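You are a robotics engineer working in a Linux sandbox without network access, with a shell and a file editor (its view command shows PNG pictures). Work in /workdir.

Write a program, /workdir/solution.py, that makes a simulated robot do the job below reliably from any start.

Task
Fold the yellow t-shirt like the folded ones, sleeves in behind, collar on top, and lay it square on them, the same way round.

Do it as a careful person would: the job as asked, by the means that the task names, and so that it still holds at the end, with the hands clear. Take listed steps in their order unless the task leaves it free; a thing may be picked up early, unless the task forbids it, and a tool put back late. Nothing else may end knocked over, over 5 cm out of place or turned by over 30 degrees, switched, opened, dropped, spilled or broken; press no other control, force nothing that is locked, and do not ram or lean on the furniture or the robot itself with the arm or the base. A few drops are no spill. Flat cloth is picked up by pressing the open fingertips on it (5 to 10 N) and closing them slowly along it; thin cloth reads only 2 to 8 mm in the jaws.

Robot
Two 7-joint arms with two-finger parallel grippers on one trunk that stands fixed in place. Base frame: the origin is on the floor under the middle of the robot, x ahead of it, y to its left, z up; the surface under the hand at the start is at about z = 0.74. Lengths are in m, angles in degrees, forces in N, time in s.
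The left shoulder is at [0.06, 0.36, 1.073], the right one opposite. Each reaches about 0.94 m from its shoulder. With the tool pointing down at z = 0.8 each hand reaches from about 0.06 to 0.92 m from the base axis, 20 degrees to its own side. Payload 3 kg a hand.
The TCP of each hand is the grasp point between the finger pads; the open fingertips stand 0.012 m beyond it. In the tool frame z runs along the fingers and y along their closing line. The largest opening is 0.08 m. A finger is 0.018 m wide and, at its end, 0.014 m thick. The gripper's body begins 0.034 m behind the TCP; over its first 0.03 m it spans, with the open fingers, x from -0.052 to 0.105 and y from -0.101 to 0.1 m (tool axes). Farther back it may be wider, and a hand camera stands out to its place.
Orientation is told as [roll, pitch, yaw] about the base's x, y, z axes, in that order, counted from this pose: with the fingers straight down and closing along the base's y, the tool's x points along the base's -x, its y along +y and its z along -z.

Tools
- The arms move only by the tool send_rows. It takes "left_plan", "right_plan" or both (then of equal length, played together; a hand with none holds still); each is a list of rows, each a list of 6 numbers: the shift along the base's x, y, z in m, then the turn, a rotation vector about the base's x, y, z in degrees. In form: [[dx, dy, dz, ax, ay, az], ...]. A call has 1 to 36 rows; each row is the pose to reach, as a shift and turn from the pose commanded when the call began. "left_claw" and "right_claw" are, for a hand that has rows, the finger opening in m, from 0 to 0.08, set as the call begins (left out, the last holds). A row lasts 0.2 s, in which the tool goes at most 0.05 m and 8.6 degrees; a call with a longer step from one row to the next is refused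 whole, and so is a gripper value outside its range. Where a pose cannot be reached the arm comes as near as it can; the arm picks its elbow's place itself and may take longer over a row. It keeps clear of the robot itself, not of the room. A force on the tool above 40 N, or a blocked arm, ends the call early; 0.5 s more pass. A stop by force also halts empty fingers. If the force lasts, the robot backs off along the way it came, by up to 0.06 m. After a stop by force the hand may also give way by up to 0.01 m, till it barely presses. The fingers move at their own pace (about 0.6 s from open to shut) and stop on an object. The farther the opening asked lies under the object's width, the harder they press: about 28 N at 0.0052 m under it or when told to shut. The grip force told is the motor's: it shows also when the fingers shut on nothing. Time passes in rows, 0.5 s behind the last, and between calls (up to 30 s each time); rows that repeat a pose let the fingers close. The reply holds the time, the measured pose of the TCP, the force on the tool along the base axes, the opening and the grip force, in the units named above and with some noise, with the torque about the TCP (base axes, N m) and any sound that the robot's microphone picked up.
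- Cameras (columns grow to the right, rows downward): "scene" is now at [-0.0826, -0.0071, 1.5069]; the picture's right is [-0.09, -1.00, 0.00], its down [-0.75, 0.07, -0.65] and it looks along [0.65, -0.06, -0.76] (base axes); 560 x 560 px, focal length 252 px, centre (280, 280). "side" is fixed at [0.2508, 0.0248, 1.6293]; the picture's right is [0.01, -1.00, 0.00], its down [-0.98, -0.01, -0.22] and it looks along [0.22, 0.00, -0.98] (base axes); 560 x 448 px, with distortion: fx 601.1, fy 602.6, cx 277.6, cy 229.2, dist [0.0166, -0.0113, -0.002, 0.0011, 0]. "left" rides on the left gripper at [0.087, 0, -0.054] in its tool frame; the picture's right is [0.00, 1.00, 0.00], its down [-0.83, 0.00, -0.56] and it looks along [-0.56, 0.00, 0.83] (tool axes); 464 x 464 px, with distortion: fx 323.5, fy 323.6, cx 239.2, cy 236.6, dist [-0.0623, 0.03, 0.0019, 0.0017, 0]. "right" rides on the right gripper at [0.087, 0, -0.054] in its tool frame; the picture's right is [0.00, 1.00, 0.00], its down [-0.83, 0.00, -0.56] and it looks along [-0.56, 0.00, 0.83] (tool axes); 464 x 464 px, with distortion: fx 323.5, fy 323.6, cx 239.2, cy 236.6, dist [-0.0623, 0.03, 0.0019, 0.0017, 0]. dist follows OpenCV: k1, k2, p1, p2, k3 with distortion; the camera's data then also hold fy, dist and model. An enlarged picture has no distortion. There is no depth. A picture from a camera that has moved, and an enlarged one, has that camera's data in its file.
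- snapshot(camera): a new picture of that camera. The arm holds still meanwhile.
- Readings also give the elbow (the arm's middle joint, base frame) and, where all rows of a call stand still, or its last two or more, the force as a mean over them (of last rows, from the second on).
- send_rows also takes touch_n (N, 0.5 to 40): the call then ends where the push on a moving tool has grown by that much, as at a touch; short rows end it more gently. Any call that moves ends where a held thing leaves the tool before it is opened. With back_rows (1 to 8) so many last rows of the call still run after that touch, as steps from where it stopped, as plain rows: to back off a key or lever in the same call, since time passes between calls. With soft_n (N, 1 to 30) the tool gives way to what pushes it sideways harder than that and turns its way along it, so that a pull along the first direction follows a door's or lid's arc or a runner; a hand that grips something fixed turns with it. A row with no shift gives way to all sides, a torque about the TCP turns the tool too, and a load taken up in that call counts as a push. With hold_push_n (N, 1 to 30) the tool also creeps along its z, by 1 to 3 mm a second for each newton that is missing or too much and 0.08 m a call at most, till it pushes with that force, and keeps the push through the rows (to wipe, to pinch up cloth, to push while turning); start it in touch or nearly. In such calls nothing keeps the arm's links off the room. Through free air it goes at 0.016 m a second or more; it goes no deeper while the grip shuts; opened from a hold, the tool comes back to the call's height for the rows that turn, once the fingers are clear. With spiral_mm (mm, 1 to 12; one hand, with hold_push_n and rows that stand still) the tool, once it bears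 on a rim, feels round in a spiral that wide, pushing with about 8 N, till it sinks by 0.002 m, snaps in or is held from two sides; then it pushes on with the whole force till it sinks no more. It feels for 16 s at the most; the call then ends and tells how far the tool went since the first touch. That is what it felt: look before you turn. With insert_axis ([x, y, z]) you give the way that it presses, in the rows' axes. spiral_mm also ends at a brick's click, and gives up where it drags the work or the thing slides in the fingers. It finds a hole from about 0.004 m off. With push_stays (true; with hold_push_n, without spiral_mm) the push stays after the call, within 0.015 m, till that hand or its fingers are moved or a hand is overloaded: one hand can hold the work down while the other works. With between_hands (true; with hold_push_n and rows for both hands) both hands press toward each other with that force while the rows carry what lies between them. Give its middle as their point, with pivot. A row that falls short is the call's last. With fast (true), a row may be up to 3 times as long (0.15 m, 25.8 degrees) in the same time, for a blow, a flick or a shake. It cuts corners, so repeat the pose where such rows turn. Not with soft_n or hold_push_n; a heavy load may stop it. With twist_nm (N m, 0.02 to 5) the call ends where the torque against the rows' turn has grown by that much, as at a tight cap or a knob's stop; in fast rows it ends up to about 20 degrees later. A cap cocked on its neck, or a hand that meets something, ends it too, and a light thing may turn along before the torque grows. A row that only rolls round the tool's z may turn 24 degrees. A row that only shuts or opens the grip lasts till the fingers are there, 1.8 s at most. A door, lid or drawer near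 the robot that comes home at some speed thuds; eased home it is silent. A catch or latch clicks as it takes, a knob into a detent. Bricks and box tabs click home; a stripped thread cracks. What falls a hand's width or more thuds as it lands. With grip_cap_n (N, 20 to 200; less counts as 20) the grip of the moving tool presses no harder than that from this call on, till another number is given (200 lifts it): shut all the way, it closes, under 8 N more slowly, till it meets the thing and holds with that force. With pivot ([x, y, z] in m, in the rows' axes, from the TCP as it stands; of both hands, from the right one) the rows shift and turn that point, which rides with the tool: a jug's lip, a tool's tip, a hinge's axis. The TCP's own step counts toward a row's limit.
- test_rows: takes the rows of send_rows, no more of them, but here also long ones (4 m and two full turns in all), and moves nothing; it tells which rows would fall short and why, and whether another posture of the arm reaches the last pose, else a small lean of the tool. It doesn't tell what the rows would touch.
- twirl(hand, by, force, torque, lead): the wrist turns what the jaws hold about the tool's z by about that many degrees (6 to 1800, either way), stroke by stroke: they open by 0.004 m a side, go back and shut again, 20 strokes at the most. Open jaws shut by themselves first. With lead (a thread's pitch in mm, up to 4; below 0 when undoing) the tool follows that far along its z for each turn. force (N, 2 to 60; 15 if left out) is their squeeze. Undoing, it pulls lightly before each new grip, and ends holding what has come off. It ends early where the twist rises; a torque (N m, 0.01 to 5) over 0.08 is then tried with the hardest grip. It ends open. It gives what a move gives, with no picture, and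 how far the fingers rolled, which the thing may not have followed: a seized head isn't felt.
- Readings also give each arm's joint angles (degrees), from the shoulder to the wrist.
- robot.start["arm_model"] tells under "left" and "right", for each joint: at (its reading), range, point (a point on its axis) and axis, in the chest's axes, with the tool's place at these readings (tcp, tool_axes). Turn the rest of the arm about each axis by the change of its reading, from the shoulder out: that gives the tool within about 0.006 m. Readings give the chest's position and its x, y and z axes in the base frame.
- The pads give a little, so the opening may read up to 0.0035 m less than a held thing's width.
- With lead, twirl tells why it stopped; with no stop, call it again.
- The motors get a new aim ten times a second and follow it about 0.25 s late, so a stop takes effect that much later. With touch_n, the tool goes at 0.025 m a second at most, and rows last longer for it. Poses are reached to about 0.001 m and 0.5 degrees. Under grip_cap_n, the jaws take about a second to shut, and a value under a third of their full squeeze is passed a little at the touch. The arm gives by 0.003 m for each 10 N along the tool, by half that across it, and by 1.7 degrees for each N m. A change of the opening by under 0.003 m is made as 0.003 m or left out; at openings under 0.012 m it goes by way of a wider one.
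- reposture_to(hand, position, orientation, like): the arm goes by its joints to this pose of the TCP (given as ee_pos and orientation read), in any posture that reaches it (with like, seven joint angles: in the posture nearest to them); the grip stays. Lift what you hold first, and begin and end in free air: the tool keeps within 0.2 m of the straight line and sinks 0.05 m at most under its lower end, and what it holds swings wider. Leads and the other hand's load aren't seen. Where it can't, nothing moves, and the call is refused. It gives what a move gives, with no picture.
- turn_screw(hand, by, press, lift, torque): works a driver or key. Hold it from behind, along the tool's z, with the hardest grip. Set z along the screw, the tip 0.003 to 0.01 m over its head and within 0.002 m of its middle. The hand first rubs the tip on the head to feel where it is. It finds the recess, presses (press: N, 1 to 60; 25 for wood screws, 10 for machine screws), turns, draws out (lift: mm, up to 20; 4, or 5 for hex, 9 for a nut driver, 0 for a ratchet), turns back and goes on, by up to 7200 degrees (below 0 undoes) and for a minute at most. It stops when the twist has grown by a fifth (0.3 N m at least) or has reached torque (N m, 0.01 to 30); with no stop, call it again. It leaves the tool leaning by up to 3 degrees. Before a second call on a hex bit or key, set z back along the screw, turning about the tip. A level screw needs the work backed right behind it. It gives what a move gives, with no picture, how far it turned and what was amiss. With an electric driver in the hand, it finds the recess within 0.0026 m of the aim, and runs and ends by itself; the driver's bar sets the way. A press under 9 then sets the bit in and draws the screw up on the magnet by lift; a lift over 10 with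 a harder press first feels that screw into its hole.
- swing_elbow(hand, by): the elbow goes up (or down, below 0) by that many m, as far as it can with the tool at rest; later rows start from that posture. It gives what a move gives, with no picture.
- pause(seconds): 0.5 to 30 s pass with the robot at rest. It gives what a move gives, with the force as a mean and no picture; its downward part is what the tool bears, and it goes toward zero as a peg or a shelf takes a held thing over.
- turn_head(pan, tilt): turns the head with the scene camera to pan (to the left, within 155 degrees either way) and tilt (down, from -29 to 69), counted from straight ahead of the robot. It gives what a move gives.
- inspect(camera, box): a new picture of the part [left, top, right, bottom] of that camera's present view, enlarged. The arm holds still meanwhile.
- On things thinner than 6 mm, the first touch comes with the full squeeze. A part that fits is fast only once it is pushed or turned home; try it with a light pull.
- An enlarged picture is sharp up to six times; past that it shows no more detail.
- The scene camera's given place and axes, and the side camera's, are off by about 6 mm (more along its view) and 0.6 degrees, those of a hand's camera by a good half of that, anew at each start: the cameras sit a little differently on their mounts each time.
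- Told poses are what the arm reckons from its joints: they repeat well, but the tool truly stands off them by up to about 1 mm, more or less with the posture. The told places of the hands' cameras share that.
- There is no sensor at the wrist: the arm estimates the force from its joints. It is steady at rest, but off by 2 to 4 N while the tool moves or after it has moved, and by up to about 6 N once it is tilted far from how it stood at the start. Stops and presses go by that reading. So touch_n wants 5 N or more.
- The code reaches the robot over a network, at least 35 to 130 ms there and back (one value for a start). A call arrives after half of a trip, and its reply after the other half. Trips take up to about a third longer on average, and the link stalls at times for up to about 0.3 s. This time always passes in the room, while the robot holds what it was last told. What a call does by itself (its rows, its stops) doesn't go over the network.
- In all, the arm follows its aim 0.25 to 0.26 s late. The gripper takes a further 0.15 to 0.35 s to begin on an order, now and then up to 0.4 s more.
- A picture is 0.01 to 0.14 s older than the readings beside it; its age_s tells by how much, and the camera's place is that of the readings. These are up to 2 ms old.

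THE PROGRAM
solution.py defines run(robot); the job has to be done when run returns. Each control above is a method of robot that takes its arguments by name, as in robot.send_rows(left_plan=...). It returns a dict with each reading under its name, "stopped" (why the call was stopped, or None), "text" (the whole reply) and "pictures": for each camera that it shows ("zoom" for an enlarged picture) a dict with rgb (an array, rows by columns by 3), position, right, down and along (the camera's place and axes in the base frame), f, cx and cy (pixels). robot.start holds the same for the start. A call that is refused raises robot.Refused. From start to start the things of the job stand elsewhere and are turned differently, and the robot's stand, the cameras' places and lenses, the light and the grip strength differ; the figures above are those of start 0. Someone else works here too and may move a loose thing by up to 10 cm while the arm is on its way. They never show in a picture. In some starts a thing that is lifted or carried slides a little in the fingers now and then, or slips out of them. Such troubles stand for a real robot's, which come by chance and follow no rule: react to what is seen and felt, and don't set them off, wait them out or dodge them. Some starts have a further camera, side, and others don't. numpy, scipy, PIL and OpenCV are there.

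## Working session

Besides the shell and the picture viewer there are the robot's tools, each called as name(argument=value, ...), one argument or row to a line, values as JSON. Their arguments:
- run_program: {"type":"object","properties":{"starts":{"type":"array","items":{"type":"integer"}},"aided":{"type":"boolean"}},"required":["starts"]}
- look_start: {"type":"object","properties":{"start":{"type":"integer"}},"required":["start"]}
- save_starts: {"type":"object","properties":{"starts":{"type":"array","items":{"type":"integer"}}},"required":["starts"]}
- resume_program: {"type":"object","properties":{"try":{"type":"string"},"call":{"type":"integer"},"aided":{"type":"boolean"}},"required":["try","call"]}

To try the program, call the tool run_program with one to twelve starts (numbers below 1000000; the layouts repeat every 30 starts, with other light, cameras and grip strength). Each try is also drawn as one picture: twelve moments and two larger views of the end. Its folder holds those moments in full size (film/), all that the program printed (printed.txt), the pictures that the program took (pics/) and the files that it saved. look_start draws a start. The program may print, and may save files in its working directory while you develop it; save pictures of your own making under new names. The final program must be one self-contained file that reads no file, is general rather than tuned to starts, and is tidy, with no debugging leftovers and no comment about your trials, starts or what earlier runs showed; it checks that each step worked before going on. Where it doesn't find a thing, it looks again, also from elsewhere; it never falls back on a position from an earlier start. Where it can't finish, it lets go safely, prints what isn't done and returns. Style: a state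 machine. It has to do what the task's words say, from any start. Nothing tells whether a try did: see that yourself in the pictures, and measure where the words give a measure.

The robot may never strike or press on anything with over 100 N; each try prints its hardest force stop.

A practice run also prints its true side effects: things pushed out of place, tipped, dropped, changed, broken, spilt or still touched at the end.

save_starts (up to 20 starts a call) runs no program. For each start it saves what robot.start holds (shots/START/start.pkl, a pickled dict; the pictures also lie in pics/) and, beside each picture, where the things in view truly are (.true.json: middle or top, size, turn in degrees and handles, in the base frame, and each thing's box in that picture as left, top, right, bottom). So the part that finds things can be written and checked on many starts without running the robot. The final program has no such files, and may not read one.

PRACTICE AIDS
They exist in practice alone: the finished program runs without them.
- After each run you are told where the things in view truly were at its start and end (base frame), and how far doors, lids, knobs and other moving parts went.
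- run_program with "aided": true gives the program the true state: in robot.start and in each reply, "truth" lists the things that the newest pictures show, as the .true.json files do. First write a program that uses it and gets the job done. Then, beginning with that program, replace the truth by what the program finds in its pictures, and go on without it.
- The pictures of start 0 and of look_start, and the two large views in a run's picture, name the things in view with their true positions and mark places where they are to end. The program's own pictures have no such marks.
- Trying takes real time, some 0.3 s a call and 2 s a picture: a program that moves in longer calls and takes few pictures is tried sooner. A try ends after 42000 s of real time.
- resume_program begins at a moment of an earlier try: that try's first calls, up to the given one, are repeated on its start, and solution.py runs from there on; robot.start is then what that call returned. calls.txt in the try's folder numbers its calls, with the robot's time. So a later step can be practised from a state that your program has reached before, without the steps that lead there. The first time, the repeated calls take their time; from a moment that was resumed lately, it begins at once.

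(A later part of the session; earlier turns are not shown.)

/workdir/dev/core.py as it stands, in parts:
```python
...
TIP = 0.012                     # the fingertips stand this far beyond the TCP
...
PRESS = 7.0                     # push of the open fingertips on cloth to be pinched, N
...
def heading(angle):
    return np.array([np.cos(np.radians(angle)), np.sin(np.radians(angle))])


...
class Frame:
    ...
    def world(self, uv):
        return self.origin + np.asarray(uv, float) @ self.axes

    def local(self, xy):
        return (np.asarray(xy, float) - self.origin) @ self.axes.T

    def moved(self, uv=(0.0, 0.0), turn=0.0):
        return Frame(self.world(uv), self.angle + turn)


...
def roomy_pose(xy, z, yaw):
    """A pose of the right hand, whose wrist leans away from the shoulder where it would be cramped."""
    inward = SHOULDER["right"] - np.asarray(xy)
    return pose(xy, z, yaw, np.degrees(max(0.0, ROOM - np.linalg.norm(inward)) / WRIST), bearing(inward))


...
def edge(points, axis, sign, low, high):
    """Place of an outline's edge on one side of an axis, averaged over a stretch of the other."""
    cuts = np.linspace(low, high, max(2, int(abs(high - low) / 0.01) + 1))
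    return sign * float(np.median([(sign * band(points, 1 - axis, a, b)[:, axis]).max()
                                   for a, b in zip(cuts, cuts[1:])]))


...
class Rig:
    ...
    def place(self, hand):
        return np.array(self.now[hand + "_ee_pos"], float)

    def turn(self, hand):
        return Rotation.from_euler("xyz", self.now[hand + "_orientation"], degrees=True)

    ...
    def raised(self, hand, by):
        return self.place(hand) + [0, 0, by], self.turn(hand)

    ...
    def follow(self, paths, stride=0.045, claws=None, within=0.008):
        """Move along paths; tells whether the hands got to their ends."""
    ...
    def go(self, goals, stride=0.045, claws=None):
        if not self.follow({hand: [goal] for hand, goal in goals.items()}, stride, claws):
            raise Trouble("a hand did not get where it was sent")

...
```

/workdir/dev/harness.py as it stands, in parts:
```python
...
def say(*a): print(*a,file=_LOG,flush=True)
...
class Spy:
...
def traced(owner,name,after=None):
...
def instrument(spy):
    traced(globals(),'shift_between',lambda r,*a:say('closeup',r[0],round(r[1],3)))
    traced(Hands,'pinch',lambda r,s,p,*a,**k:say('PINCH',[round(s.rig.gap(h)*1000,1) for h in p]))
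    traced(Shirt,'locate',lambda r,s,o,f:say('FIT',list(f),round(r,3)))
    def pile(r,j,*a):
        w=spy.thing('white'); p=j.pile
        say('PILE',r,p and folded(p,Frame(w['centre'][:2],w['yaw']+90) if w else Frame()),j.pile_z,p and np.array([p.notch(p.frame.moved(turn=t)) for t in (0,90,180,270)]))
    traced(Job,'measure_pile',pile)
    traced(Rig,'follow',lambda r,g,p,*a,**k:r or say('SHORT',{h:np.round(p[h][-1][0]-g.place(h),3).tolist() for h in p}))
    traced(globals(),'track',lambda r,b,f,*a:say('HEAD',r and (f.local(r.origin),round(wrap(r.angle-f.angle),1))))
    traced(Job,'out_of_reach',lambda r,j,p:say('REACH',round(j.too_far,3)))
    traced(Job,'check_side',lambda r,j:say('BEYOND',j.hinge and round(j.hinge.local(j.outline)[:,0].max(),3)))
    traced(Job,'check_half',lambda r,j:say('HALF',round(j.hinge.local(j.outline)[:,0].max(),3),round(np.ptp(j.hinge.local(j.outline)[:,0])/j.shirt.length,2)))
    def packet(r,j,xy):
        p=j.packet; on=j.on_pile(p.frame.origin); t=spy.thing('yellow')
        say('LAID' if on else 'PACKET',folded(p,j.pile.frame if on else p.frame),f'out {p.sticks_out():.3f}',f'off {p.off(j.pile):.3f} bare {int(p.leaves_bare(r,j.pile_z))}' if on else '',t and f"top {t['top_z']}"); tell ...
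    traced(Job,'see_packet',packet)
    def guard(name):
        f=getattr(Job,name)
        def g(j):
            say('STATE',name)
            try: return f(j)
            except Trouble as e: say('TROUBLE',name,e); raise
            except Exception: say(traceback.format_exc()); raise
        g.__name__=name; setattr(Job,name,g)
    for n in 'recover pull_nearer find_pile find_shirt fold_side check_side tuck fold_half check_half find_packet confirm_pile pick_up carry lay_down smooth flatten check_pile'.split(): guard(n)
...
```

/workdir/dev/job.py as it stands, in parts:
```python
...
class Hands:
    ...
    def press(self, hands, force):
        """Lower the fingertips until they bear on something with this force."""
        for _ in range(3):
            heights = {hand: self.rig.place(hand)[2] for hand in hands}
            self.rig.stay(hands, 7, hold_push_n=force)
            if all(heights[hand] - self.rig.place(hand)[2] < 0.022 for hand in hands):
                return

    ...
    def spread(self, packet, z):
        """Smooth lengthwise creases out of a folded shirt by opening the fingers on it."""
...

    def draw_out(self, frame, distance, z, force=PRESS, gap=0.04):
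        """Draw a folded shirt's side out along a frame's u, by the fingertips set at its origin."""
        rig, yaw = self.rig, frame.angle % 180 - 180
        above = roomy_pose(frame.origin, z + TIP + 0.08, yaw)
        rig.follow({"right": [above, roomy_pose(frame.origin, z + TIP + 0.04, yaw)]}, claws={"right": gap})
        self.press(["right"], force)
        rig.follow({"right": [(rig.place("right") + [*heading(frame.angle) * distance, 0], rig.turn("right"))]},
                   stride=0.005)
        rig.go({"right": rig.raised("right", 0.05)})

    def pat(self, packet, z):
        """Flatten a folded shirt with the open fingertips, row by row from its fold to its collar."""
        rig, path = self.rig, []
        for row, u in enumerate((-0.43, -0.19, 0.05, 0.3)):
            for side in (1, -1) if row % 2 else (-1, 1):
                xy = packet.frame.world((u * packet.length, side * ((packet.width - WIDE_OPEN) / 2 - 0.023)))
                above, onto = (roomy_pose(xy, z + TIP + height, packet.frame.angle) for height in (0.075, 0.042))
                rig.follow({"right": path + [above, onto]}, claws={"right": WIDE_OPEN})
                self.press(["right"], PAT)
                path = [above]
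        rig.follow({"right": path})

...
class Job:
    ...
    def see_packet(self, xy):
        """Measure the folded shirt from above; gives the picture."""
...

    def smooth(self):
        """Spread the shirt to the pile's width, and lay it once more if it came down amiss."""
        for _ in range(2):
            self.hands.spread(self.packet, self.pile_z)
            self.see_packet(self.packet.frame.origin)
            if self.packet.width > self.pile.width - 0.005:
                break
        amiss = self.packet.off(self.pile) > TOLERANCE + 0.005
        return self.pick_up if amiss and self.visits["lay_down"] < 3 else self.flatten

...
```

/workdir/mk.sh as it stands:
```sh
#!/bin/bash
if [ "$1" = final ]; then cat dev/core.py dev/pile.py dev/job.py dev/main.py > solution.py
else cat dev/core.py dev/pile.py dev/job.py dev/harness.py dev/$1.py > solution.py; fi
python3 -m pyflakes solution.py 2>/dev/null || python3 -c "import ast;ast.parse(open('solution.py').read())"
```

View /workdir/pics/m.png

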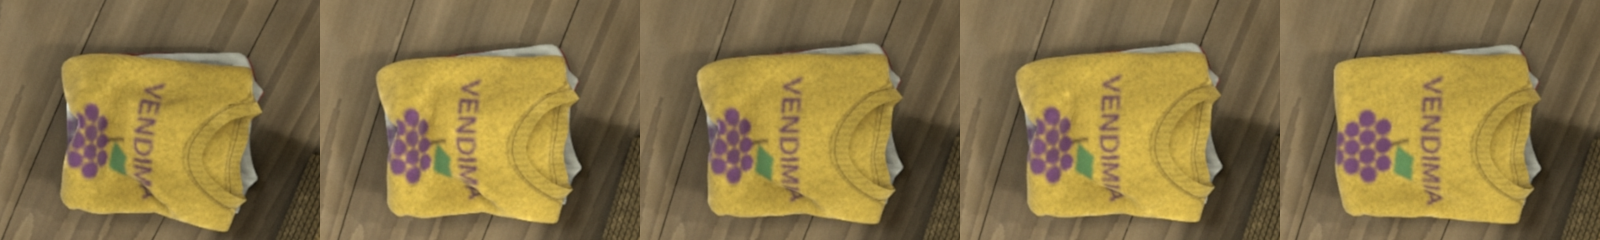

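```bash
cd /workdir; python3 - <<'E'
p='dev/job.py'; s=open(p).read()
a=s.index("    def draw_out("); b=s.index("    def pat(")
s=s[:a]+'''    def draw_out(self, frame, distance, z):
        """Open a pleat: set the fingertips on a folded shirt's side at a frame, and draw them along its u."""
        rig, yaw = self.rig, frame.angle % 180 - 180
        rig.follow({"right": [roomy_pose(frame.origin, z + TIP + height, yaw) for height in (0.08, 0.04)]},
                   claws={"right": 0.04})
        self.press(["right"], PRESS)
        rig.follow({"right": [(rig.place("right") + [*heading(frame.angle) * distance, 0], rig.turn("right"))]},
                   stride=0.005)
        rig.go({"right": rig.raised("right", 0.05)})

'''+s[b:]
a=s.index("    def smooth("); b=s.index("        amiss = ")
s=s[:a]+'''    def widen(self):
        """If the shirt's collar half is narrower than the pile, draw out the side that falls shorter."""
        pile, frame = self.pile, self.packet.frame
        edges = {side: edge(frame.local(self.packet.outline), 1, side, 0.02, 0.08) for side in (1, -1)}
        short = {side: pile.width / 2 - side * pile.frame.local(frame.world((0.05, v)))[1] for side, v in edges.items()}
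        side = max(short, key=short.get)
        if short[side] > 0.01 and sum(short.values()) > 0.005:
            self.hands.draw_out(frame.moved((0.045, edges[side] - side * 0.018), side * 90),
                                min(short[side] + 0.005, 0.035), self.pile_z)
            self.see_packet(frame.origin)

    def smooth(self):
        """Take the pleats out of the laid shirt, and lay it once more if it came down amiss."""
        self.widen()
        self.hands.spread(self.packet, self.pile_z)
        self.see_packet(self.packet.frame.origin)
        self.widen()
'''+s[b:]
open(p,'w').write(s)
p='dev/harness.py'; s=open(p).read()
s=s.replace("    traced(Shirt,'locate'","    traced(Hands,'draw_out',lambda r,s,f,d,z:say('DRAW',round(f.angle),round(d,3)))\n    traced(Shirt,'locate'")
open(p,'w').write(s)
E
./mk.sh e11; timeout 500 python3 dev/mock.py 2>&1 | tail -5; awk 'length>120' dev/core.py dev/pile.py dev/job.py
```

```text
> find_pile PILE True d=[ 0.46 -0.41] a=-18.0 0.226x0.184 fill 0.99 0.7720263639213639 [0.011 0.001 0.    0.   ] > find_shirt > fold_side REACH -0.13 PINCH [3.0, 3.0] > check_side FIT [] 0.743 FIT [1] 0.988 BEYOND 0.0 > fold_side REACH -0.23 PINCH [3.0, 3.0] > check_side FIT [1] 0.651 FIT [1, -1] 0.986 BEYOND 0.002 > fold_half REACH -0.033 PINCH [3.0, 3.0] > check_half FIT [1, -1] 0.41 HALF 0.019 0.5 > find_packet PACKET d=[0. 0.] a=0.0 0.225x0.183 fill 0.99 out 0.001  top 0 > confirm_pile PILE True d=[ 0.46 -0.41] a=-18.0 0.226x0.184 fill 0.99 0.7720267194989932 [0.011 0.    0.    0.   ] > pick_up PINCH [8.0] > carry HEAD (array([0., 0.]), 0.0) > lay_down LAID d=[-0.  0.] a=-0.1 0.225x0.183 fill 0.99 out 0.001 off 0.001 bare 0 top 0 > smooth LAID d=[-0.  0.] a=0.1 0.225x0.183 fill 0.99 out 0.001 off 0.001 bare 0 top 0 > flatten > check_pile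 LAID d=[-0. -0.] a=0.1 0.225x0.184 fill 0.99 out 0.001 off 0.001 bare 0 top 0 119
The shirt lies folded on the pile.
```

run_program(
  starts=[171,174,175,164,170,153,179,161,150,155,162,156],
)

```text
start 171: the program ran to its end; ended at 261 s after 154 calls; force stops 0; side effects: none; picture: runs/031_start171/film.png
truly, at the start (base frame, m): yellow t-shirt middle [0.563, 0.103, 0.742], its own corners (two of the hem, then the upper outer ends) [[0.358, -0.096, 0.742], [0.31, 0.234, 0.742], [0.64, 0.369, 0.743], [0.713, -0.13, 0.743]], the middle of its top edge [0.764, 0.133, 0.742], 100% lying open; folded white t-shirt middle [0.485, -0.323, 0.771], turned -92.0 degrees; folded red t-shirt middle [0.495, -0.321, 0.75], turned -94.0 degrees
truly, at the end (base frame, m): yellow t-shirt middle [0.472, -0.313, 0.794], its own corners (two of the hem, then the upper outer ends) [[0.561, -0.301, 0.795], [0.561, -0.349, 0.794], [0.502, -0.26, 0.807], [0.449, -0.241, 0.789]], the middle of its top edge [0.575, -0.309, 0.809], 26% lying open; folded white t-shirt middle [0.485, -0.323, 0.771], turned -92.0 degrees; folded red t-shirt middle [0.495, -0.321, 0.75], turned -94.0 degrees
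The shirt lies folded on the pile.

start 174: the program ran to its end; ended at 249 s after 146 calls; force stops 0; side effects: none; picture: runs/031_start174/film.png
truly, at the start (base frame, m): yellow t-shirt middle [0.584, 0.066, 0.742], its own corners (two of the hem, then the upper outer ends) [[0.418, -0.166, 0.742], [0.311, 0.149, 0.742], [0.611, 0.342, 0.743], [0.774, -0.136, 0.743]], the middle of its top edge [0.776, 0.132, 0.742], 100% lying open; folded white t-shirt middle [0.488, -0.419, 0.771], turned -115.0 degrees; folded red t-shirt middle [0.497, -0.415, 0.75], turned -118.0 degrees
truly, at the end (base frame, m): yellow t-shirt middle [0.484, -0.405, 0.795], its own corners (two of the hem, then the upper outer ends) [[0.573, -0.399, 0.795], [0.558, -0.455, 0.791], [0.536, -0.386, 0.806], [0.504, -0.323, 0.793]], the middle of its top edge [0.585, -0.451, 0.793], 26% lying open; folded white t-shirt middle [0.488, -0.419, 0.771], turned -115.0 degrees; folded red t-shirt middle [0.497, -0.415, 0.75], turned -118.0 degrees
The shirt lies folded on the pile.

start 175: the program ran to its end; ended at 243 s after 142 calls; force stops 0; side effects: none; picture: runs/031_start175/film.png
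truly, at the start (base frame, m): yellow t-shirt middle [0.57, 0.04, 0.742], its own corners (two of the hem, then the upper outer ends) [[0.419, -0.202, 0.742], [0.292, 0.106, 0.742], [0.58, 0.317, 0.743], [0.772, -0.15, 0.743]], the middle of its top edge [0.757, 0.117, 0.742], 100% lying open; folded white t-shirt middle [0.5, -0.508, 0.771], turned -77.0 degrees; folded red t-shirt middle [0.51, -0.495, 0.75], turned -80.0 degrees
truly, at the end (base frame, m): yellow t-shirt middle [0.491, -0.506, 0.793], its own corners (two of the hem, then the upper outer ends) [[0.571, -0.465, 0.792], [0.601, -0.512, 0.792], [0.519, -0.448, 0.804], [0.453, -0.457, 0.795]], the middle of its top edge [0.596, -0.478, 0.785], 27% lying open; folded white t-shirt middle [0.5, -0.508, 0.771], turned -77.0 degrees; folded red t-shirt middle [0.51, -0.495, 0.75], turned -80.0 degrees
The shirt lies folded on the pile.

start 164: the program ran to its end; ended at 217 s after 127 calls; force stops 0; side effects: none; picture: runs/031_start164/film.png
truly, at the start (base frame, m): yellow t-shirt middle [0.489, -0.097, 0.742], its own corners (two of the hem, then the upper outer ends) [[0.25, -0.252, 0.742], [0.266, 0.08, 0.742], [0.616, 0.149, 0.743], [0.592, -0.355, 0.743]], the middle of its top edge [0.692, -0.107, 0.742], 100% lying open; folded white t-shirt middle [0.441, -0.578, 0.771], turned -105.0 degrees; folded red t-shirt middle [0.451, -0.577, 0.75], turned -108.0 degrees
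truly, at the end (base frame, m): yellow t-shirt middle [0.431, -0.573, 0.794], its own corners (two of the hem, then the upper outer ends) [[0.525, -0.573, 0.795], [0.515, -0.611, 0.8], [0.47, -0.528, 0.802], [0.437, -0.491, 0.788]], the middle of its top edge [0.532, -0.597, 0.798], 26% lying open; folded white t-shirt middle [0.441, -0.578, 0.771], turned -105.0 degrees; folded red t-shirt middle [0.451, -0.577, 0.75], turned -108.0 degrees
The shirt lies folded on the pile.

start 170: the program ran to its end; ended at 295 s after 195 calls; force stops 0; side effects: none; picture: runs/031_start170/film.png
truly, at the start (base frame, m): yellow t-shirt middle [0.492, -0.007, 0.742], its own corners (two of the hem, then the upper outer ends) [[0.269, -0.185, 0.742], [0.252, 0.148, 0.742], [0.594, 0.251, 0.743], [0.62, -0.253, 0.743]], the middle of its top edge [0.695, 0.004, 0.742], 100% lying open; folded white t-shirt middle [0.528, -0.578, 0.771], turned -116.0 degrees; folded red t-shirt middle [0.537, -0.574, 0.75], turned -119.0 degrees
truly, at the end (base frame, m): yellow t-shirt middle [0.451, -0.636, 0.79], its own corners (two of the hem, then the upper outer ends) [[0.527, -0.553, 0.783], [0.504, -0.6, 0.783], [0.506, -0.651, 0.783], [0.487, -0.528, 0.784]], the middle of its top edge [0.479, -0.655, 0.785], 21% lying open; folded white t-shirt middle [0.528, -0.578, 0.771], turned -116.0 degrees; folded red t-shirt middle [0.537, -0.574, 0.75], turned -119.0 degrees
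Not done: the folded shirt is not on the pile (the shirt does not lie folded with its front on top).

start 153: the program ran to its end; ended at 216 s after 127 calls; force stops 0; side effects: none; picture: runs/031_start153/film.png
truly, at the start (base frame, m): yellow t-shirt middle [0.562, -0.081, 0.742], its own corners (two of the hem, then the upper outer ends) [[0.357, -0.28, 0.742], [0.309, 0.05, 0.742], [0.639, 0.186, 0.743], [0.713, -0.314, 0.743]], the middle of its top edge [0.763, -0.051, 0.742], 100% lying open; folded white t-shirt middle [0.558, -0.566, 0.771], turned -108.0 degrees; folded red t-shirt middle [0.568, -0.564, 0.75], turned -110.0 degrees
truly, at the end (base frame, m): yellow t-shirt middle [0.549, -0.559, 0.795], its own corners (two of the hem, then the upper outer ends) [[0.63, -0.598, 0.806], [0.616, -0.623, 0.8], [0.611, -0.528, 0.801], [0.545, -0.522, 0.79]], the middle of its top edge [0.648, -0.606, 0.804], 25% lying open; folded white t-shirt middle [0.558, -0.566, 0.771], turned -108.0 degrees; folded red t-shirt middle [0.568, -0.564, 0.75], turned -110.0 degrees
The shirt lies folded on the pile.

start 179: the program ran to its end; ended at 235 s after 135 calls; force stops 0; side effects: none; picture: runs/031_start179/film.png
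truly, at the start (base frame, m): yellow t-shirt middle [0.54, -0.05, 0.742], its own corners (two of the hem, then the upper outer ends) [[0.361, -0.272, 0.742], [0.272, 0.049, 0.742], [0.584, 0.224, 0.743], [0.718, -0.263, 0.743]], the middle of its top edge [0.735, 0.004, 0.742], 100% lying open; folded white t-shirt middle [0.553, -0.597, 0.771], turned -64.0 degrees; folded red t-shirt middle [0.56, -0.592, 0.75], turned -67.0 degrees
truly, at the end (base frame, m): yellow t-shirt middle [0.54, -0.602, 0.794], its own corners (two of the hem, then the upper outer ends) [[0.607, -0.541, 0.798], [0.618, -0.586, 0.797], [0.564, -0.538, 0.803], [0.491, -0.533, 0.789]], the middle of its top edge [0.64, -0.58, 0.789], 26% lying open; folded white t-shirt middle [0.553, -0.597, 0.771], turned -64.0 degrees; folded red t-shirt middle [0.56, -0.592, 0.75], turned -67.0 degrees
The shirt lies folded on the pile.

start 161: the program ran to its end; ended at 205 s after 119 calls; force stops 0; side effects: none; picture: runs/031_start161/film.png
truly, at the start (base frame, m): yellow t-shirt middle [0.549, -0.114, 0.742], its own corners (two of the hem, then the upper outer ends) [[0.311, -0.27, 0.742], [0.325, 0.062, 0.742], [0.675, 0.133, 0.743], [0.653, -0.371, 0.743]], the middle of its top edge [0.752, -0.123, 0.742], 100% lying open; folded white t-shirt middle [0.487, -0.548, 0.771], turned -103.0 degrees; folded red t-shirt middle [0.497, -0.549, 0.75], turned -106.0 degrees
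truly, at the end (base frame, m): yellow t-shirt middle [0.477, -0.539, 0.794], its own corners (two of the hem, then the upper outer ends) [[0.58, -0.54, 0.795], [0.568, -0.577, 0.798], [0.516, -0.491, 0.802], [0.465, -0.509, 0.79]], the middle of its top edge [0.58, -0.557, 0.803], 26% lying open; folded white t-shirt middle [0.487, -0.549, 0.771], turned -103.0 degrees; folded red t-shirt middle [0.497, -0.549, 0.75], turned -106.0 degrees
The shirt lies folded on the pile.

start 150: the program ran to its end; ended at 203 s after 123 calls; force stops 0; side effects: none; picture: runs/031_start150/film.png
truly, at the start (base frame, m): yellow t-shirt middle [0.536, -0.012, 0.742], its own corners (two of the hem, then the upper outer ends) [[0.277, -0.131, 0.742], [0.341, 0.196, 0.742], [0.698, 0.213, 0.743], [0.6, -0.282, 0.743]], the middle of its top edge [0.735, -0.052, 0.742], 100% lying open; folded white t-shirt middle [0.461, -0.406, 0.771], turned -108.0 degrees; folded red t-shirt middle [0.471, -0.405, 0.75], turned -110.0 degrees
truly, at the end (base frame, m): yellow t-shirt middle [0.451, -0.399, 0.795], its own corners (two of the hem, then the upper outer ends) [[0.546, -0.397, 0.789], [0.523, -0.439, 0.79], [0.5, -0.377, 0.803], [0.455, -0.317, 0.789]], the middle of its top edge [0.554, -0.437, 0.783], 27% lying open; folded white t-shirt middle [0.462, -0.406, 0.771], turned -108.0 degrees; folded red t-shirt middle [0.471, -0.405, 0.75], turned -110.0 degrees
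The shirt lies folded on the pile.

start 155: the program ran to its end; ended at 216 s after 127 calls; force stops 0; side effects: none; picture: runs/031_start155/film.png
truly, at the start (base frame, m): yellow t-shirt middle [0.508, -0.012, 0.742], its own corners (two of the hem, then the upper outer ends) [[0.256, -0.145, 0.742], [0.301, 0.185, 0.742], [0.656, 0.223, 0.743], [0.588, -0.277, 0.743]], the middle of its top edge [0.709, -0.039, 0.742], 100% lying open; folded white t-shirt middle [0.454, -0.435, 0.771], turned -79.0 degrees; folded red t-shirt middle [0.465, -0.423, 0.75], turned -82.0 degrees
truly, at the end (base frame, m): yellow t-shirt middle [0.428, -0.433, 0.793], its own corners (two of the hem, then the upper outer ends) [[0.524, -0.37, 0.787], [0.515, -0.448, 0.793], [0.462, -0.383, 0.799], [0.453, -0.364, 0.795]], the middle of its top edge [0.532, -0.437, 0.783], 28% lying open; folded white t-shirt middle [0.455, -0.435, 0.771], turned -79.0 degrees; folded red t-shirt middle [0.465, -0.423, 0.75], turned -82.0 degrees
The shirt lies folded on the pile.

start 162: the program ran to its end; ended at 209 s after 126 calls; force stops 0; side effects: none; picture: runs/031_start162/film.png
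truly, at the start (base frame, m): yellow t-shirt middle [0.566, 0.069, 0.742], its own corners (two of the hem, then the upper outer ends) [[0.313, -0.062, 0.742], [0.361, 0.268, 0.742], [0.717, 0.302, 0.743], [0.643, -0.197, 0.743]], the middle of its top edge [0.767, 0.039, 0.742], 100% lying open; folded white t-shirt middle [0.543, -0.373, 0.771], turned -61.0 degrees; folded red t-shirt middle [0.549, -0.368, 0.75], turned -64.0 degrees
truly, at the end (base frame, m): yellow t-shirt middle [0.543, -0.37, 0.793], its own corners (two of the hem, then the upper outer ends) [[0.617, -0.316, 0.795], [0.616, -0.331, 0.793], [0.562, -0.32, 0.799], [0.496, -0.31, 0.786]], the middle of its top edge [0.631, -0.319, 0.783], 28% lying open; folded white t-shirt middle [0.544, -0.373, 0.771], turned -61.0 degrees; folded red t-shirt middle [0.55, -0.368, 0.75], turned -64.0 degrees
The shirt lies folded on the pile.

start 156: the program ran to its end; ended at 209 s after 126 calls; force stops 0; side effects: none; picture: runs/031_start156/film.png
truly, at the start (base frame, m): yellow t-shirt middle [0.515, -0.051, 0.742], its own corners (two of the hem, then the upper outer ends) [[0.303, -0.242, 0.742], [0.267, 0.089, 0.742], [0.601, 0.212, 0.743], [0.657, -0.289, 0.743]], the middle of its top edge [0.717, -0.029, 0.742], 100% lying open; folded white t-shirt middle [0.462, -0.502, 0.771], turned -62.0 degrees; folded red t-shirt middle [0.469, -0.497, 0.75], turned -65.0 degrees
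truly, at the end (base frame, m): yellow t-shirt middle [0.438, -0.51, 0.792], its own corners (two of the hem, then the upper outer ends) [[0.507, -0.45, 0.792], [0.51, -0.494, 0.792], [0.463, -0.461, 0.8], [0.379, -0.437, 0.789]], the middle of its top edge [0.539, -0.459, 0.783], 29% lying open; folded white t-shirt middle [0.462, -0.502, 0.771], turned -62.0 degrees; folded red t-shirt middle [0.469, -0.497, 0.75], turned -65.0 degrees
The shirt lies folded on the pile.
```

```bash
cd /workdir; cat dev/sum.sh; dev/sum.sh 031 | cut -c1-420; grep -H -E '!!|SHORT|TROUBLE' runs/031*/log.txt | cut -c1-250; python3 dev/shots.py 031 6 300 PACKET:0,LAID:0,LAID:-1
```

```text
#!/bin/bash
# sum.sh RUN : one line a start
for d in $(ls -d runs/$1_start* | sort -t t -k3 -n); do f=$d/log.txt
echo "${d##*start}: $(grep -h '^[0-9]* {' $f | cut -d' ' -f2- | tr -d "' " | sed 's/CARRY_//g;s/LAY_//g;s/PAT_//g') P$(grep -h ^PINCH $f | cut -c7- | tr -d ' \n') $(grep -h ^PACKET $f | sed 's/.*a=[^ ]* //;s/fill //;s/out [^ ]* *//' | tr '\n' ' ') $(grep -h ^LAID $f | cut -c6- | sed 's/fill //;s/^/=> /;s/bare 0//' | tr '\n' ' ') $(grep -c "!!" $f | sed "s/^0$//;s/.$/&stop/") $(grep -c ^SHORT $f | sed "s/^0$//;s/.$/&short/") $(grep -h -E '^(TROUBLE|Trace)' $f | tr '\n' ';')" | sed 's/0\.\([0-9][0-9][0-9]\)/\1/g;s/  */ /g'; done
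150: P[4.0,3.1][3.7,2.2][2.9,2.6][7.5] 225x198 0.98 None => d=[001 0. ] a=0.1 212x178 0.96 out 005 off 007 None => d=[001 001] a=1.1 212x189 0.96 out 007 off 008 None => d=[0. 0.] a=1.4 222x190 0.94 out 006 off 007 None 2short 
153: P[2.8,3.2][3.6,3.2][2.0,2.8][6.4] 219x176 0.98 None => d=[ 003 -003] a=-4.8 202x167 0.97 out 003 off 021 None => d=[ 004 -0. ] a=-4.2 204x173 0.97 out 002 off 020 None => d=[ 004 -001] a=-5.1 204x175 0.97 out 002 off 021 None => d=[ 0. -002] a=-5.1 214x174 0.97 out 003 off 015 None 
155: P[2.4,3.1][3.5,3.1][2.6,2.9][8.4] 222x185 0.98 None => d=[003 001] a=0.0 212x183 0.94 out 005 off 008 None => d=[002 005] a=-1.4 210x196 0.96 out 006 off 014 None => d=[-016 004] a=-1.3 218x198 0.94 out 005 off 021 None 
156: P[2.2,2.9][2.9,2.9][2.0,2.7][7.8] 228x199 0.97 None => d=[-011 -002] a=-0.8 211x187 0.96 out 004 off 017 None => d=[-0.01 0. ] a=1.3 214x196 0.97 out 002 off 017 None => d=[-012 0. ] a=-0.2 223x196 0.97 out 002 off 012 None 2short 
161: P[3.6,3.4][2.8,2.2][2.8,2.8][7.2] 222x185 0.96 None => d=[002 002] a=0.4 209x173 0.95 out 002 off 010 None => d=[003 005] a=2.3 211x181 0.96 out 001 off 012 None => d=[-0. 005] a=1.7 219x182 0.96 out 001 off 008 None 1stop 2short 
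162: P[3.7,4.1][2.6,3.7][3.3,3.1][8.7] 221x194 0.98 None => d=[012 006] a=1.0 213x175 0.94 out 005 off 018 None => d=[ 012 -001] a=-0.2 211x188 0.95 out 001 off 018 None => d=[014 001] a=-0.1 214x191 0.96 out 001 off 018 None => d=[009 002] a=0.8 221x194 0.95 out 003 off 011 None 
164: P[3.5,3.3][4.0,3.3][3.3,3.1][7.3] 218x187 0.99 None => d=[002 0. ] a=0.5 210x174 0.95 out 003 off 010 None => d=[ 002 -004] a=-0.9 208x182 0.96 out 003 off 011 None => d=[ 003 -0. ] a=0.8 211x187 0.96 out 001 off 010 None => d=[ 0. -0.] a=1.4 219x188 0.95 out 002 off 006 None 2short 
170: P[3.5,3.0][3.2,3.2][2.5,2.5][2.7,2.7][7.7][6.7] 228x190 0.97 None => d=[021 015] a=7.5 203x168 0.91 out 004 off 042 bare 1 None => d=[021 011] a=6.5 204x173 0.91 out 005 off 041 bare 1 None => d=[0.02 011] a=3.8 197x183 0.92 out 008 off 039 bare 1 None 2stop 4short TROUBLE fold_half the cloth was not carried over;TROUBLE lay_down the shirt does not lie where it was seen;TROUBLE find_packet the shirt does not lie
171: P[3.4,3.2][2.2,3.2][3.2,3.3][2.7,2.9][7.2] 221x192 0.98 None => d=[001 011] a=5.0 210x179 0.96 out 001 off 022 None => d=[001 0.01 ] a=4.7 211x179 0.96 out 002 off 020 None => d=[0. 0.01] a=4.3 211x184 0.96 out 002 off 019 None => d=[-0. 009] a=4.3 215x186 0.96 out 001 off 019 None 1short 
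174: P[3.1,2.9][3.4,2.9][3.1,3.1][3.1,2.6][7.0] 226x195 0.98 None => d=[004 005] a=0.9 210x172 0.96 out 003 off 013 None => d=[004 004] a=0.5 211x174 0.96 out 003 off 012 None => d=[004 0.01 ] a=3.0 213x185 0.97 out 004 off 016 None => d=[002 009] a=3.0 220x184 0.96 out 004 off 015 None 1stop 2short 
175: P[3.4,2.9][2.2,2.0][3.1,3.0][2.7,2.6][6.3] 225x186 0.99 None => d=[007 001] a=3.9 215x172 0.97 out 005 off 016 None => d=[006 002] a=4.7 216x185 0.97 out 005 off 017 None => d=[003 001] a=4.0 224x186 0.96 out 002 off 011 None 2short 
179: P[4.6,3.3][4.0,3.6][2.1,3.3][7.8] 223x187 0.99 None => d=[ 001 -004] a=-4.4 216x173 0.94 out 003 off 016 None => d=[ 0. -003] a=-4.0 214x174 0.96 out 003 off 014 None => d=[-004 -003] a=-4.5 208x176 0.98 out 004 off 017 None => d=[-003 -003] a=-4.2 207x177 0.98 out 004 off 017 None => d=[-006 -003] a=-4.9 212x179 0.98 out 005 off 018 None 
runs/031_start150/log.txt:SHORT {'left': [0.044, 0.0, 0.008], 'right': [0.088, 0.0, 0.018]}
runs/031_start150/log.txt:SHORT {'left': [0.0, 0.015, 0.003], 'right': [0.004, -0.028, 0.001]}
runs/031_start156/log.txt:SHORT {'left': [0.124, -0.0, 0.021], 'right': [0.083, -0.0, 0.013]}
runs/031_start156/log.txt:SHORT {'left': [0.006, 0.03, 0.001], 'right': [-0.001, -0.009, -0.0]}
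runs/031_start161/log.txt:SHORT {'right': [-0.0, -0.012, 0.025], 'left': [0.027, -0.016, 0.025]}
runs/031_start161/log.txt:#55 send t=101.1 w=1093 | l [0.497,0.147,0.894] [-5,-12,-92] Fz=0.5 gap=23.6 g=0 E=[0.22,0.43,1.35] | r [0.483,-0.224,0.894] [5,-12,86] Fz=-0.1 gap=23.6 g=0 E=[0.15,-0.34,1.39] !! stopped in row 6 (left hand): the arm was bl
runs/031_start161/log.txt:SHORT {'left': [0.002, 0.103, 0.006], 'right': [0.0, -0.026, 0.006]}
runs/031_start164/log.txt:SHORT {'left': [0.118, -0.0, 0.018], 'right': [0.129, -0.001, 0.02]}
runs/031_start164/log.txt:SHORT {'left': [0.013, 0.159, 0.0], 'right': [0.032, -0.064, 0.002]}
runs/031_start170/log.txt:#52 send t=87.2 w=880 | l [0.608,0.085,0.856] [1,-6,-87] Fz=-0.1 gap=2.5 g=40 E=[0.33,0.45,1.23] | r [0.615,-0.09,0.856] [-2,-6,94] Fz=1.1 gap=2.5 g=40 E=[0.28,-0.31,1.31] !! stopped in row 5 (left hand): the arm was blocked
runs/031_start170/log.txt:SHORT {'left': [-0.327, -0.014, -0.074], 'right': [-0.321, -0.02, -0.074]}
runs/031_start170/log.txt:TROUBLE fold_half the cloth was not carried over
runs/031_start170/log.txt:#59 send t=98.5 w=970 | l [0.715,0.176,0.878] [0,0,-87] Fz=0.7 gap=30.5 g=0 E=[0.34,0.44,1.22] | r [0.726,-0.183,0.878] [0,0,93] Fz=0.8 gap=29.5 g=0 E=[0.32,-0.33,1.27] !! stopped in row 4 (left hand): the arm was blocked; t
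runs/031_start170/log.txt:SHORT {'left': [0.002, 0.074, 0.022], 'right': [-0.001, -0.067, 0.022]}
runs/031_start170/log.txt:SHORT {'left': [0.11, 0.0, 0.019], 'right': [0.088, 0.002, 0.011]}
runs/031_start170/log.txt:SHORT {'left': [0.005, 0.026, 0.002], 'right': [0.001, -0.016, 0.0]}
runs/031_start170/log.txt:TROUBLE lay_down the shirt does not lie where it was seen
runs/031_start170/log.txt:TROUBLE find_packet the shirt does not lie folded with its front on top
runs/031_start170/log.txt:TROUBLE find_packet the shirt does not lie folded with its front on top
runs/031_start170/log.txt:TROUBLE find_packet the shirt does not lie folded with its front on top
runs/031_start170/log.txt:TROUBLE find_packet the shirt does not lie folded with its front on top
runs/031_start170/log.txt:TROUBLE find_packet the shirt does not lie folded with its front on top
runs/031_start170/log.txt:TROUBLE find_packet the shirt does not lie folded with its front on top
runs/031_start170/log.txt:TROUBLE find_packet the shirt does not lie folded with its front on top
runs/031_start171/log.txt:SHORT {'left': [-0.002, 0.032, 0.025], 'right': [0.032, 0.022, 0.024]}
runs/031_start174/log.txt:SHORT {'left': [-0.008, 0.029, 0.025], 'right': [0.031, 0.03, 0.025]}
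runs/031_start174/log.txt:#76 send t=128.6 w=1132 | l [0.439,0.143,0.882] [-5,-12,-71] Fz=-0.4 gap=23.9 g=0 E=[0.23,0.54,1.28] | r [0.5,-0.187,0.891] [5,-12,108] Fz=1.5 gap=23.4 g=0 E=[0.18,-0.33,1.38] !! stopped in row 5 (left hand): the arm was blo
runs/031_start174/log.txt:SHORT {'left': [0.001, 0.107, 0.0], 'right': [0.0, -0.063, 0.009]}
runs/031_start175/log.txt:SHORT {'left': [-0.004, 0.011, 0.025], 'right': [0.017, 0.019, 0.025]}
runs/031_start175/log.txt:SHORT {'left': [0.0, 0.0, 0.033], 'right': [0.0, -0.001, 0.02]}
```

View /workdir/pics/m.png

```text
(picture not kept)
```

```bash
cd /workdir; sed -n '/STATE fold_half/,/STATE smooth/p' runs/031_start170/log.txt | grep -v snapshot | cut -c1-330 | head -90
```

```text
STATE fold_half
#43 repo t=73.8 w=747 | r [0.489,-0.074,1.096] [0,23,-86] Fz=0.0 gap=20.0 g=0 E=[0.02,-0.15,1.32] 
#45 repo t=76.5 w=753 | r [0.53,-0.3,1.03] [0,0,0] Fz=2.6 gap=20.0 g=0 E=[0.09,-0.35,1.4] 
REACH -0.117
#46 send t=79.8 w=759 left_c=0.034 right_=0.034 | l [0.668,0.083,0.825] [0,0,-87] Fz=0.1 gap=34.3 g=0 E=[0.31,0.27,1.26] | r [0.672,-0.082,0.825] [0,0,93] Fz=-1.4 gap=34.0 g=0 E=[0.32,-0.29,1.26] 
closeup [0.003 0.009] 0.993
closeup [ 0.005 -0.007] 0.991
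#49 send t=81.0 w=767 | l [0.67,0.091,0.764] [0,0,-86] Fz=1.9 gap=34.3 g=0 E=[0.33,0.26,1.23] | r [0.678,-0.088,0.763] [0,0,93] Fz=0.9 gap=34.0 g=0 E=[0.34,-0.28,1.22] 
#50 send t=82.9 w=798 hold_p=7.0 | l [0.671,0.092,0.757] [0,0,-86] Fz=5.4 gap=34.3 g=0 E=[0.33,0.26,1.23] | r [0.678,-0.088,0.756] [0,0,93] Fz=5.9 gap=34.0 g=1 E=[0.34,-0.28,1.22] 
#51 send t=84.5 w=829 hold_p=7.0 left_c=0.0 right_=0.0 | l [0.671,0.092,0.756] [0,0,-86] Fz=7.0 gap=2.5 g=40 E=[0.33,0.26,1.23] | r [0.678,-0.088,0.756] [0,0,93] Fz=6.3 gap=2.5 g=40 E=[0.34,-0.28,1.22] 
PINCH [2.5, 2.5]
#52 send t=87.2 w=880 | l [0.608,0.085,0.856] [1,-6,-87] Fz=-0.1 gap=2.5 g=40 E=[0.33,0.45,1.23] | r [0.615,-0.09,0.856] [-2,-6,94] Fz=1.1 gap=2.5 g=40 E=[0.28,-0.31,1.31] !! stopped in row 5 (left hand): the arm was blocked; the commanded pose is now the measured one
SHORT {'left': [-0.327, -0.014, -0.074], 'right': [-0.321, -0.02, -0.074]}
#53 send t=89.4 w=914 | l [0.671,0.092,0.76] [0,0,-86] Fz=1.9 gap=2.5 g=40 E=[0.37,0.4,1.16] | r [0.678,-0.089,0.759] [0,0,93] Fz=-0.6 gap=2.5 g=40 E=[0.34,-0.28,1.22] 
#54 send t=91.3 w=940 left_c=0.02 right_=0.02 | l [0.672,0.093,0.761] [0,0,-86] Fz=2.2 gap=20.5 g=0 E=[0.37,0.4,1.16] | r [0.678,-0.09,0.759] [0,0,93] Fz=-1.0 gap=19.5 g=0 E=[0.34,-0.28,1.22] 
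#55 send t=93.0 w=961 | l [0.718,0.095,0.785] [0,0,-86] Fz=-1.0 gap=20.5 g=0 E=[0.38,0.39,1.15] | r [0.725,-0.084,0.785] [0,0,93] Fz=0.3 gap=19.5 g=0 E=[0.35,-0.28,1.2] 
#56 send t=94.0 w=963 | l [0.718,0.095,0.82] [0,0,-86] Fz=-0.5 gap=20.5 g=0 E=[0.37,0.39,1.16] | r [0.725,-0.085,0.82] [0,0,93] Fz=0.4 gap=19.5 g=0 E=[0.34,-0.28,1.22] 
TROUBLE fold_half the cloth was not carried over
STATE recover
#57 send t=95.4 w=964 left_c=0.03 right_=0.03 | l [0.718,0.095,0.821] [0,0,-86] Fz=-0.3 gap=30.5 g=0 E=[0.37,0.39,1.16] | r [0.725,-0.085,0.82] [0,0,93] Fz=0.0 gap=29.5 g=0 E=[0.34,-0.28,1.22] 
#58 send t=96.3 w=966 | l [0.718,0.095,0.842] [0,0,-86] Fz=-0.6 gap=30.5 g=0 E=[0.37,0.39,1.18] | r [0.725,-0.084,0.843] [0,0,93] Fz=-0.7 gap=29.5 g=0 E=[0.34,-0.29,1.23] 
#59 send t=98.5 w=970 | l [0.715,0.176,0.878] [0,0,-87] Fz=0.7 gap=30.5 g=0 E=[0.34,0.44,1.22] | r [0.726,-0.183,0.878] [0,0,93] Fz=0.8 gap=29.5 g=0 E=[0.32,-0.33,1.27] !! stopped in row 4 (left hand): the arm was blocked; the commanded pose is now the measured one
SHORT {'left': [0.002, 0.074, 0.022], 'right': [-0.001, -0.067, 0.022]}
#60 repo t=101.1 w=974 | l [0.53,0.3,1.03] [0,0,0] Fz=0.4 gap=30.5 g=0 E=[0.09,0.36,1.4] 
#61 repo t=103.8 w=978 | r [0.53,-0.3,1.03] [0,0,0] Fz=-0.3 gap=29.5 g=0 E=[0.09,-0.35,1.4] 
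STATE check_half
#63 inspect {'camera': 'scene', 'box': [195, 175, 349, 329]}
FIT [1, -1] 0.936
HALF 0.248 0.98
STATE check_side
#65 inspect {'camera': 'scene', 'box': [195, 175, 349, 329]}
FIT [1] 0.617
FIT [1, -1] 0.932
BEYOND -0.004
STATE fold_half
#66 repo t=107.0 w=985 | r [0.499,-0.078,1.096] [0,23,-85] Fz=0.3 gap=29.5 g=0 E=[0.03,-0.16,1.33] 
#68 repo t=109.9 w=989 | r [0.53,-0.3,1.03] [0,0,0] Fz=0.8 gap=29.5 g=0 E=[0.09,-0.35,1.4] 
REACH -0.11
#69 send t=113.2 w=994 left_c=0.034 right_=0.034 | l [0.674,0.082,0.824] [0,0,-86] Fz=0.3 gap=34.5 g=0 E=[0.31,0.27,1.26] | r [0.681,-0.081,0.824] [0,0,94] Fz=-0.2 gap=33.5 g=0 E=[0.32,-0.29,1.25] 
closeup [0.002 0.009] 0.989
closeup [ 0.004 -0.009] 0.99
#72 send t=114.3 w=1002 | l [0.676,0.09,0.764] [0,0,-86] Fz=0.1 gap=34.5 g=0 E=[0.33,0.26,1.23] | r [0.685,-0.09,0.764] [0,0,94] Fz=0.1 gap=33.5 g=0 E=[0.34,-0.28,1.22] 
#73 send t=116.5 w=1035 hold_p=7.0 | l [0.676,0.09,0.756] [0,0,-85] Fz=4.9 gap=34.3 g=0 E=[0.33,0.26,1.22] | r [0.685,-0.09,0.756] [0,0,94] Fz=6.8 gap=33.8 g=0 E=[0.35,-0.28,1.21] 
#74 send t=118.0 w=1067 hold_p=7.0 left_c=0.0 right_=0.0 | l [0.676,0.09,0.756] [0,0,-86] Fz=7.2 gap=2.7 g=40 E=[0.33,0.26,1.22] | r [0.685,-0.09,0.756] [0,0,94] Fz=7.0 gap=2.7 g=40 E=[0.35,-0.28,1.21] 
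PINCH [2.7, 2.7]
#75 send t=123.0 w=1179 | l [0.288,0.063,0.779] [15,-11,-89] Fz=0.8 gap=2.5 g=40 E=[0.19,0.24,1.35] | r [0.306,-0.118,0.778] [-15,-11,97] Fz=0.2 gap=2.7 g=40 E=[0.23,-0.26,1.33] 
#76 send t=124.1 w=1212 left_c=0.024 right_=0.024 | l [0.288,0.063,0.779] [15,-11,-89] Fz=0.4 gap=23.5 g=0 E=[0.19,0.24,1.35] | r [0.306,-0.118,0.778] [-15,-11,97] Fz=-0.5 gap=23.8 g=0 E=[0.23,-0.26,1.33] 
#77 send t=126.3 w=1263 | l [0.222,0.058,0.807] [-5,-12,-85] Fz=1.1 gap=23.5 g=0 E=[0.19,0.24,1.35] | r [0.238,-0.123,0.806] [5,-12,93] Fz=-1.4 gap=23.8 g=0 E=[0.17,-0.33,1.38] 
#78 send t=128.0 w=1267 | l [0.222,0.058,0.842] [-5,-12,-85] Fz=0.4 gap=23.5 g=0 E=[0.16,0.24,1.36] | r [0.239,-0.122,0.841] [5,-12,93] Fz=0.3 gap=23.8 g=0 E=[0.09,-0.34,1.4] 
#79 send t=129.8 w=1269 | l [0.373,0.058,0.864] [-4,-12,-84] Fz=0.9 gap=23.5 g=0 E=[0.24,0.26,1.33] | r [0.412,-0.124,0.87] [5,-12,93] Fz=-0.4 gap=23.8 g=0 E=[0.13,-0.3,1.39] 
SHORT {'left': [0.11, 0.0, 0.019], 'right': [0.088, 0.002, 0.011]}
#80 send t=132.8 w=1274 | l [0.395,0.224,0.861] [-4,-5,-39] Fz=0.4 gap=23.5 g=0 E=[0.2,0.26,1.35] | r [0.412,-0.234,0.869] [4,-3,35] Fz=-1.1 gap=23.8 g=0 E=[0.12,-0.37,1.39] 
SHORT {'left': [0.005, 0.026, 0.002], 'right': [0.001, -0.016, 0.0]}
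#81 repo t=136.8 w=1280 | l [0.53,0.3,1.03] [0,0,0] Fz=-0.8 gap=23.5 g=0 E=[0.09,0.37,1.4] 
#82 repo t=141.5 w=1286 | r [0.53,-0.3,1.03] [0,0,0] Fz=-1.2 gap=23.8 g=0 E=[0.09,-0.35,1.4] 
STATE check_half
#84 inspect {'camera': 'scene', 'box': [212, 212, 335, 335]}
FIT [1, -1] 0.4
HALF 0.02 0.54
STATE find_packet
#86 inspect {'camera': 'scene', 'box': [212, 212, 336, 335]}
#87 repo t=144.4 w=1294 | r [0.378,-0.084,1.036] [0,23,-86] Fz=0.7 gap=23.8 g=0 E=[-0.09,-0.16,1.28] 
PACKET d=[0. 0.] a=0.0 0.228x0.190 fill 0.97 out 0.001  None
STATE confirm_pile
#89 repo t=148.0 w=1301 | r [0.525,-0.634,1.186] [0,23,-90] Fz=1.4 gap=23.8 g=0 E=[0.15,-0.42,1.38] 
#91 repo t=150.1 w=1305 | r [0.426,-0.594,1.066] [0,23,-116] Fz=0.7 gap=23.8 g=0 E=[0.06,-0.36,1.4] 
#93 repo t=152.3 w=1310 | r [0.57,-0.663,1.066] [0,23,-116] Fz=0.7 gap=23.8 g=0 E=[0.21,-0.4,1.36] 
PILE True d=[ 0.526 -0.574] a=-25.8 0.222x0.182 fill 0.95 0.7727261246276164 [0.01  0.    0.001 0.001]
#95 repo t=155.1 w=1316 | r [0.53,-0.3,1.03] [0,0,0] Fz=-0.2 gap=23.8 g=0 E=[0.09,-0.36,1.4] 
#96 inspect {'camera': 'scene', 'box': [344, 177, 457, 290]}
STATE pick_up
#97 send t=158.3 w=1321 right_=0.07 | r [0.445,-0.028,0.851] [0,0,96] Fz=0.6 gap=70.5 g=0 E=[0.2,-0.27,1.35] 
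closeup [ 0.001 -0.004] 0.997
#99 send t=159.7 w=1337 | r [0.444,-0.013,0.77] [0,0,96] Fz=-0.4 gap=70.5 g=0 E=[0.25,-0.24,1.31] 
#100 send t=161.7 w=1389 hold_p=7.0 | r [0.444,-0.013,0.762] [0,0,96] Fz=4.6 gap=70.3 g=0 E=[0.25,-0.24,1.3] 
#101 send t=167.5 w=1612 hold_p=7.0 right_=0.0 | r [0.444,-0.012,0.761] [0,0,96] Fz=7.2 gap=7.7 g=12 E=[0.25,-0.24,1.3] 
PINCH [7.7]
#102 send t=170.2 w=1703 | r [0.341,-0.024,1.035] [0,0,96] Fz=-2.2 gap=7.3 g=10 E=[0.02,-0.34,1.4] 
STATE carry
#103 send t=177.4 w=1951 | r [0.682,-0.65,1.035] [0,0,-115] Fz=-1.4 gap=3.7 g=40 E=[0.26,-0.44,1.32] 
#104 inspect {'camera': 'scene', 'box': [344, 177, 457, 290]}
HEAD (array([0., 0.]), 0.0)
STATE lay_down
#105 send t=182.1 w=2118 | r [0.463,-0.544,0.814] [0,0,-116] Fz=0.4 gap=3.7 g=40 E=[0.21,-0.41,1.36] 
#106 send t=183.2 w=2153 right_=0.024 | r [0.463,-0.543,0.814] [0,0,-116] Fz=0.6 gap=23.8 g=0 E=[0.21,-0.41,1.36] 
#107 send t=184.6 w=2193 | r [0.452,-0.538,0.839] [0,0,-116] Fz=-1.0 gap=23.8 g=0 E=[0.18,-0.4,1.37] 
#108 send t=185.6 w=2216 | r [0.451,-0.538,0.875] [0,0,-116] Fz=-0.8 gap=23.8 g=0 E=[0.15,-0.4,1.39] 
#109 repo t=187.4 w=2220 | r [0.5,-0.627,1.067] [0,23,-116] Fz=-1.3 gap=23.8 g=0 E=[0.11,-0.4,1.39] 
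LAID d=[0.021 0.015] a=7.5 0.203x0.168 fill 0.91 out 0.004 off 0.042 bare 1 None
STATE smooth
```

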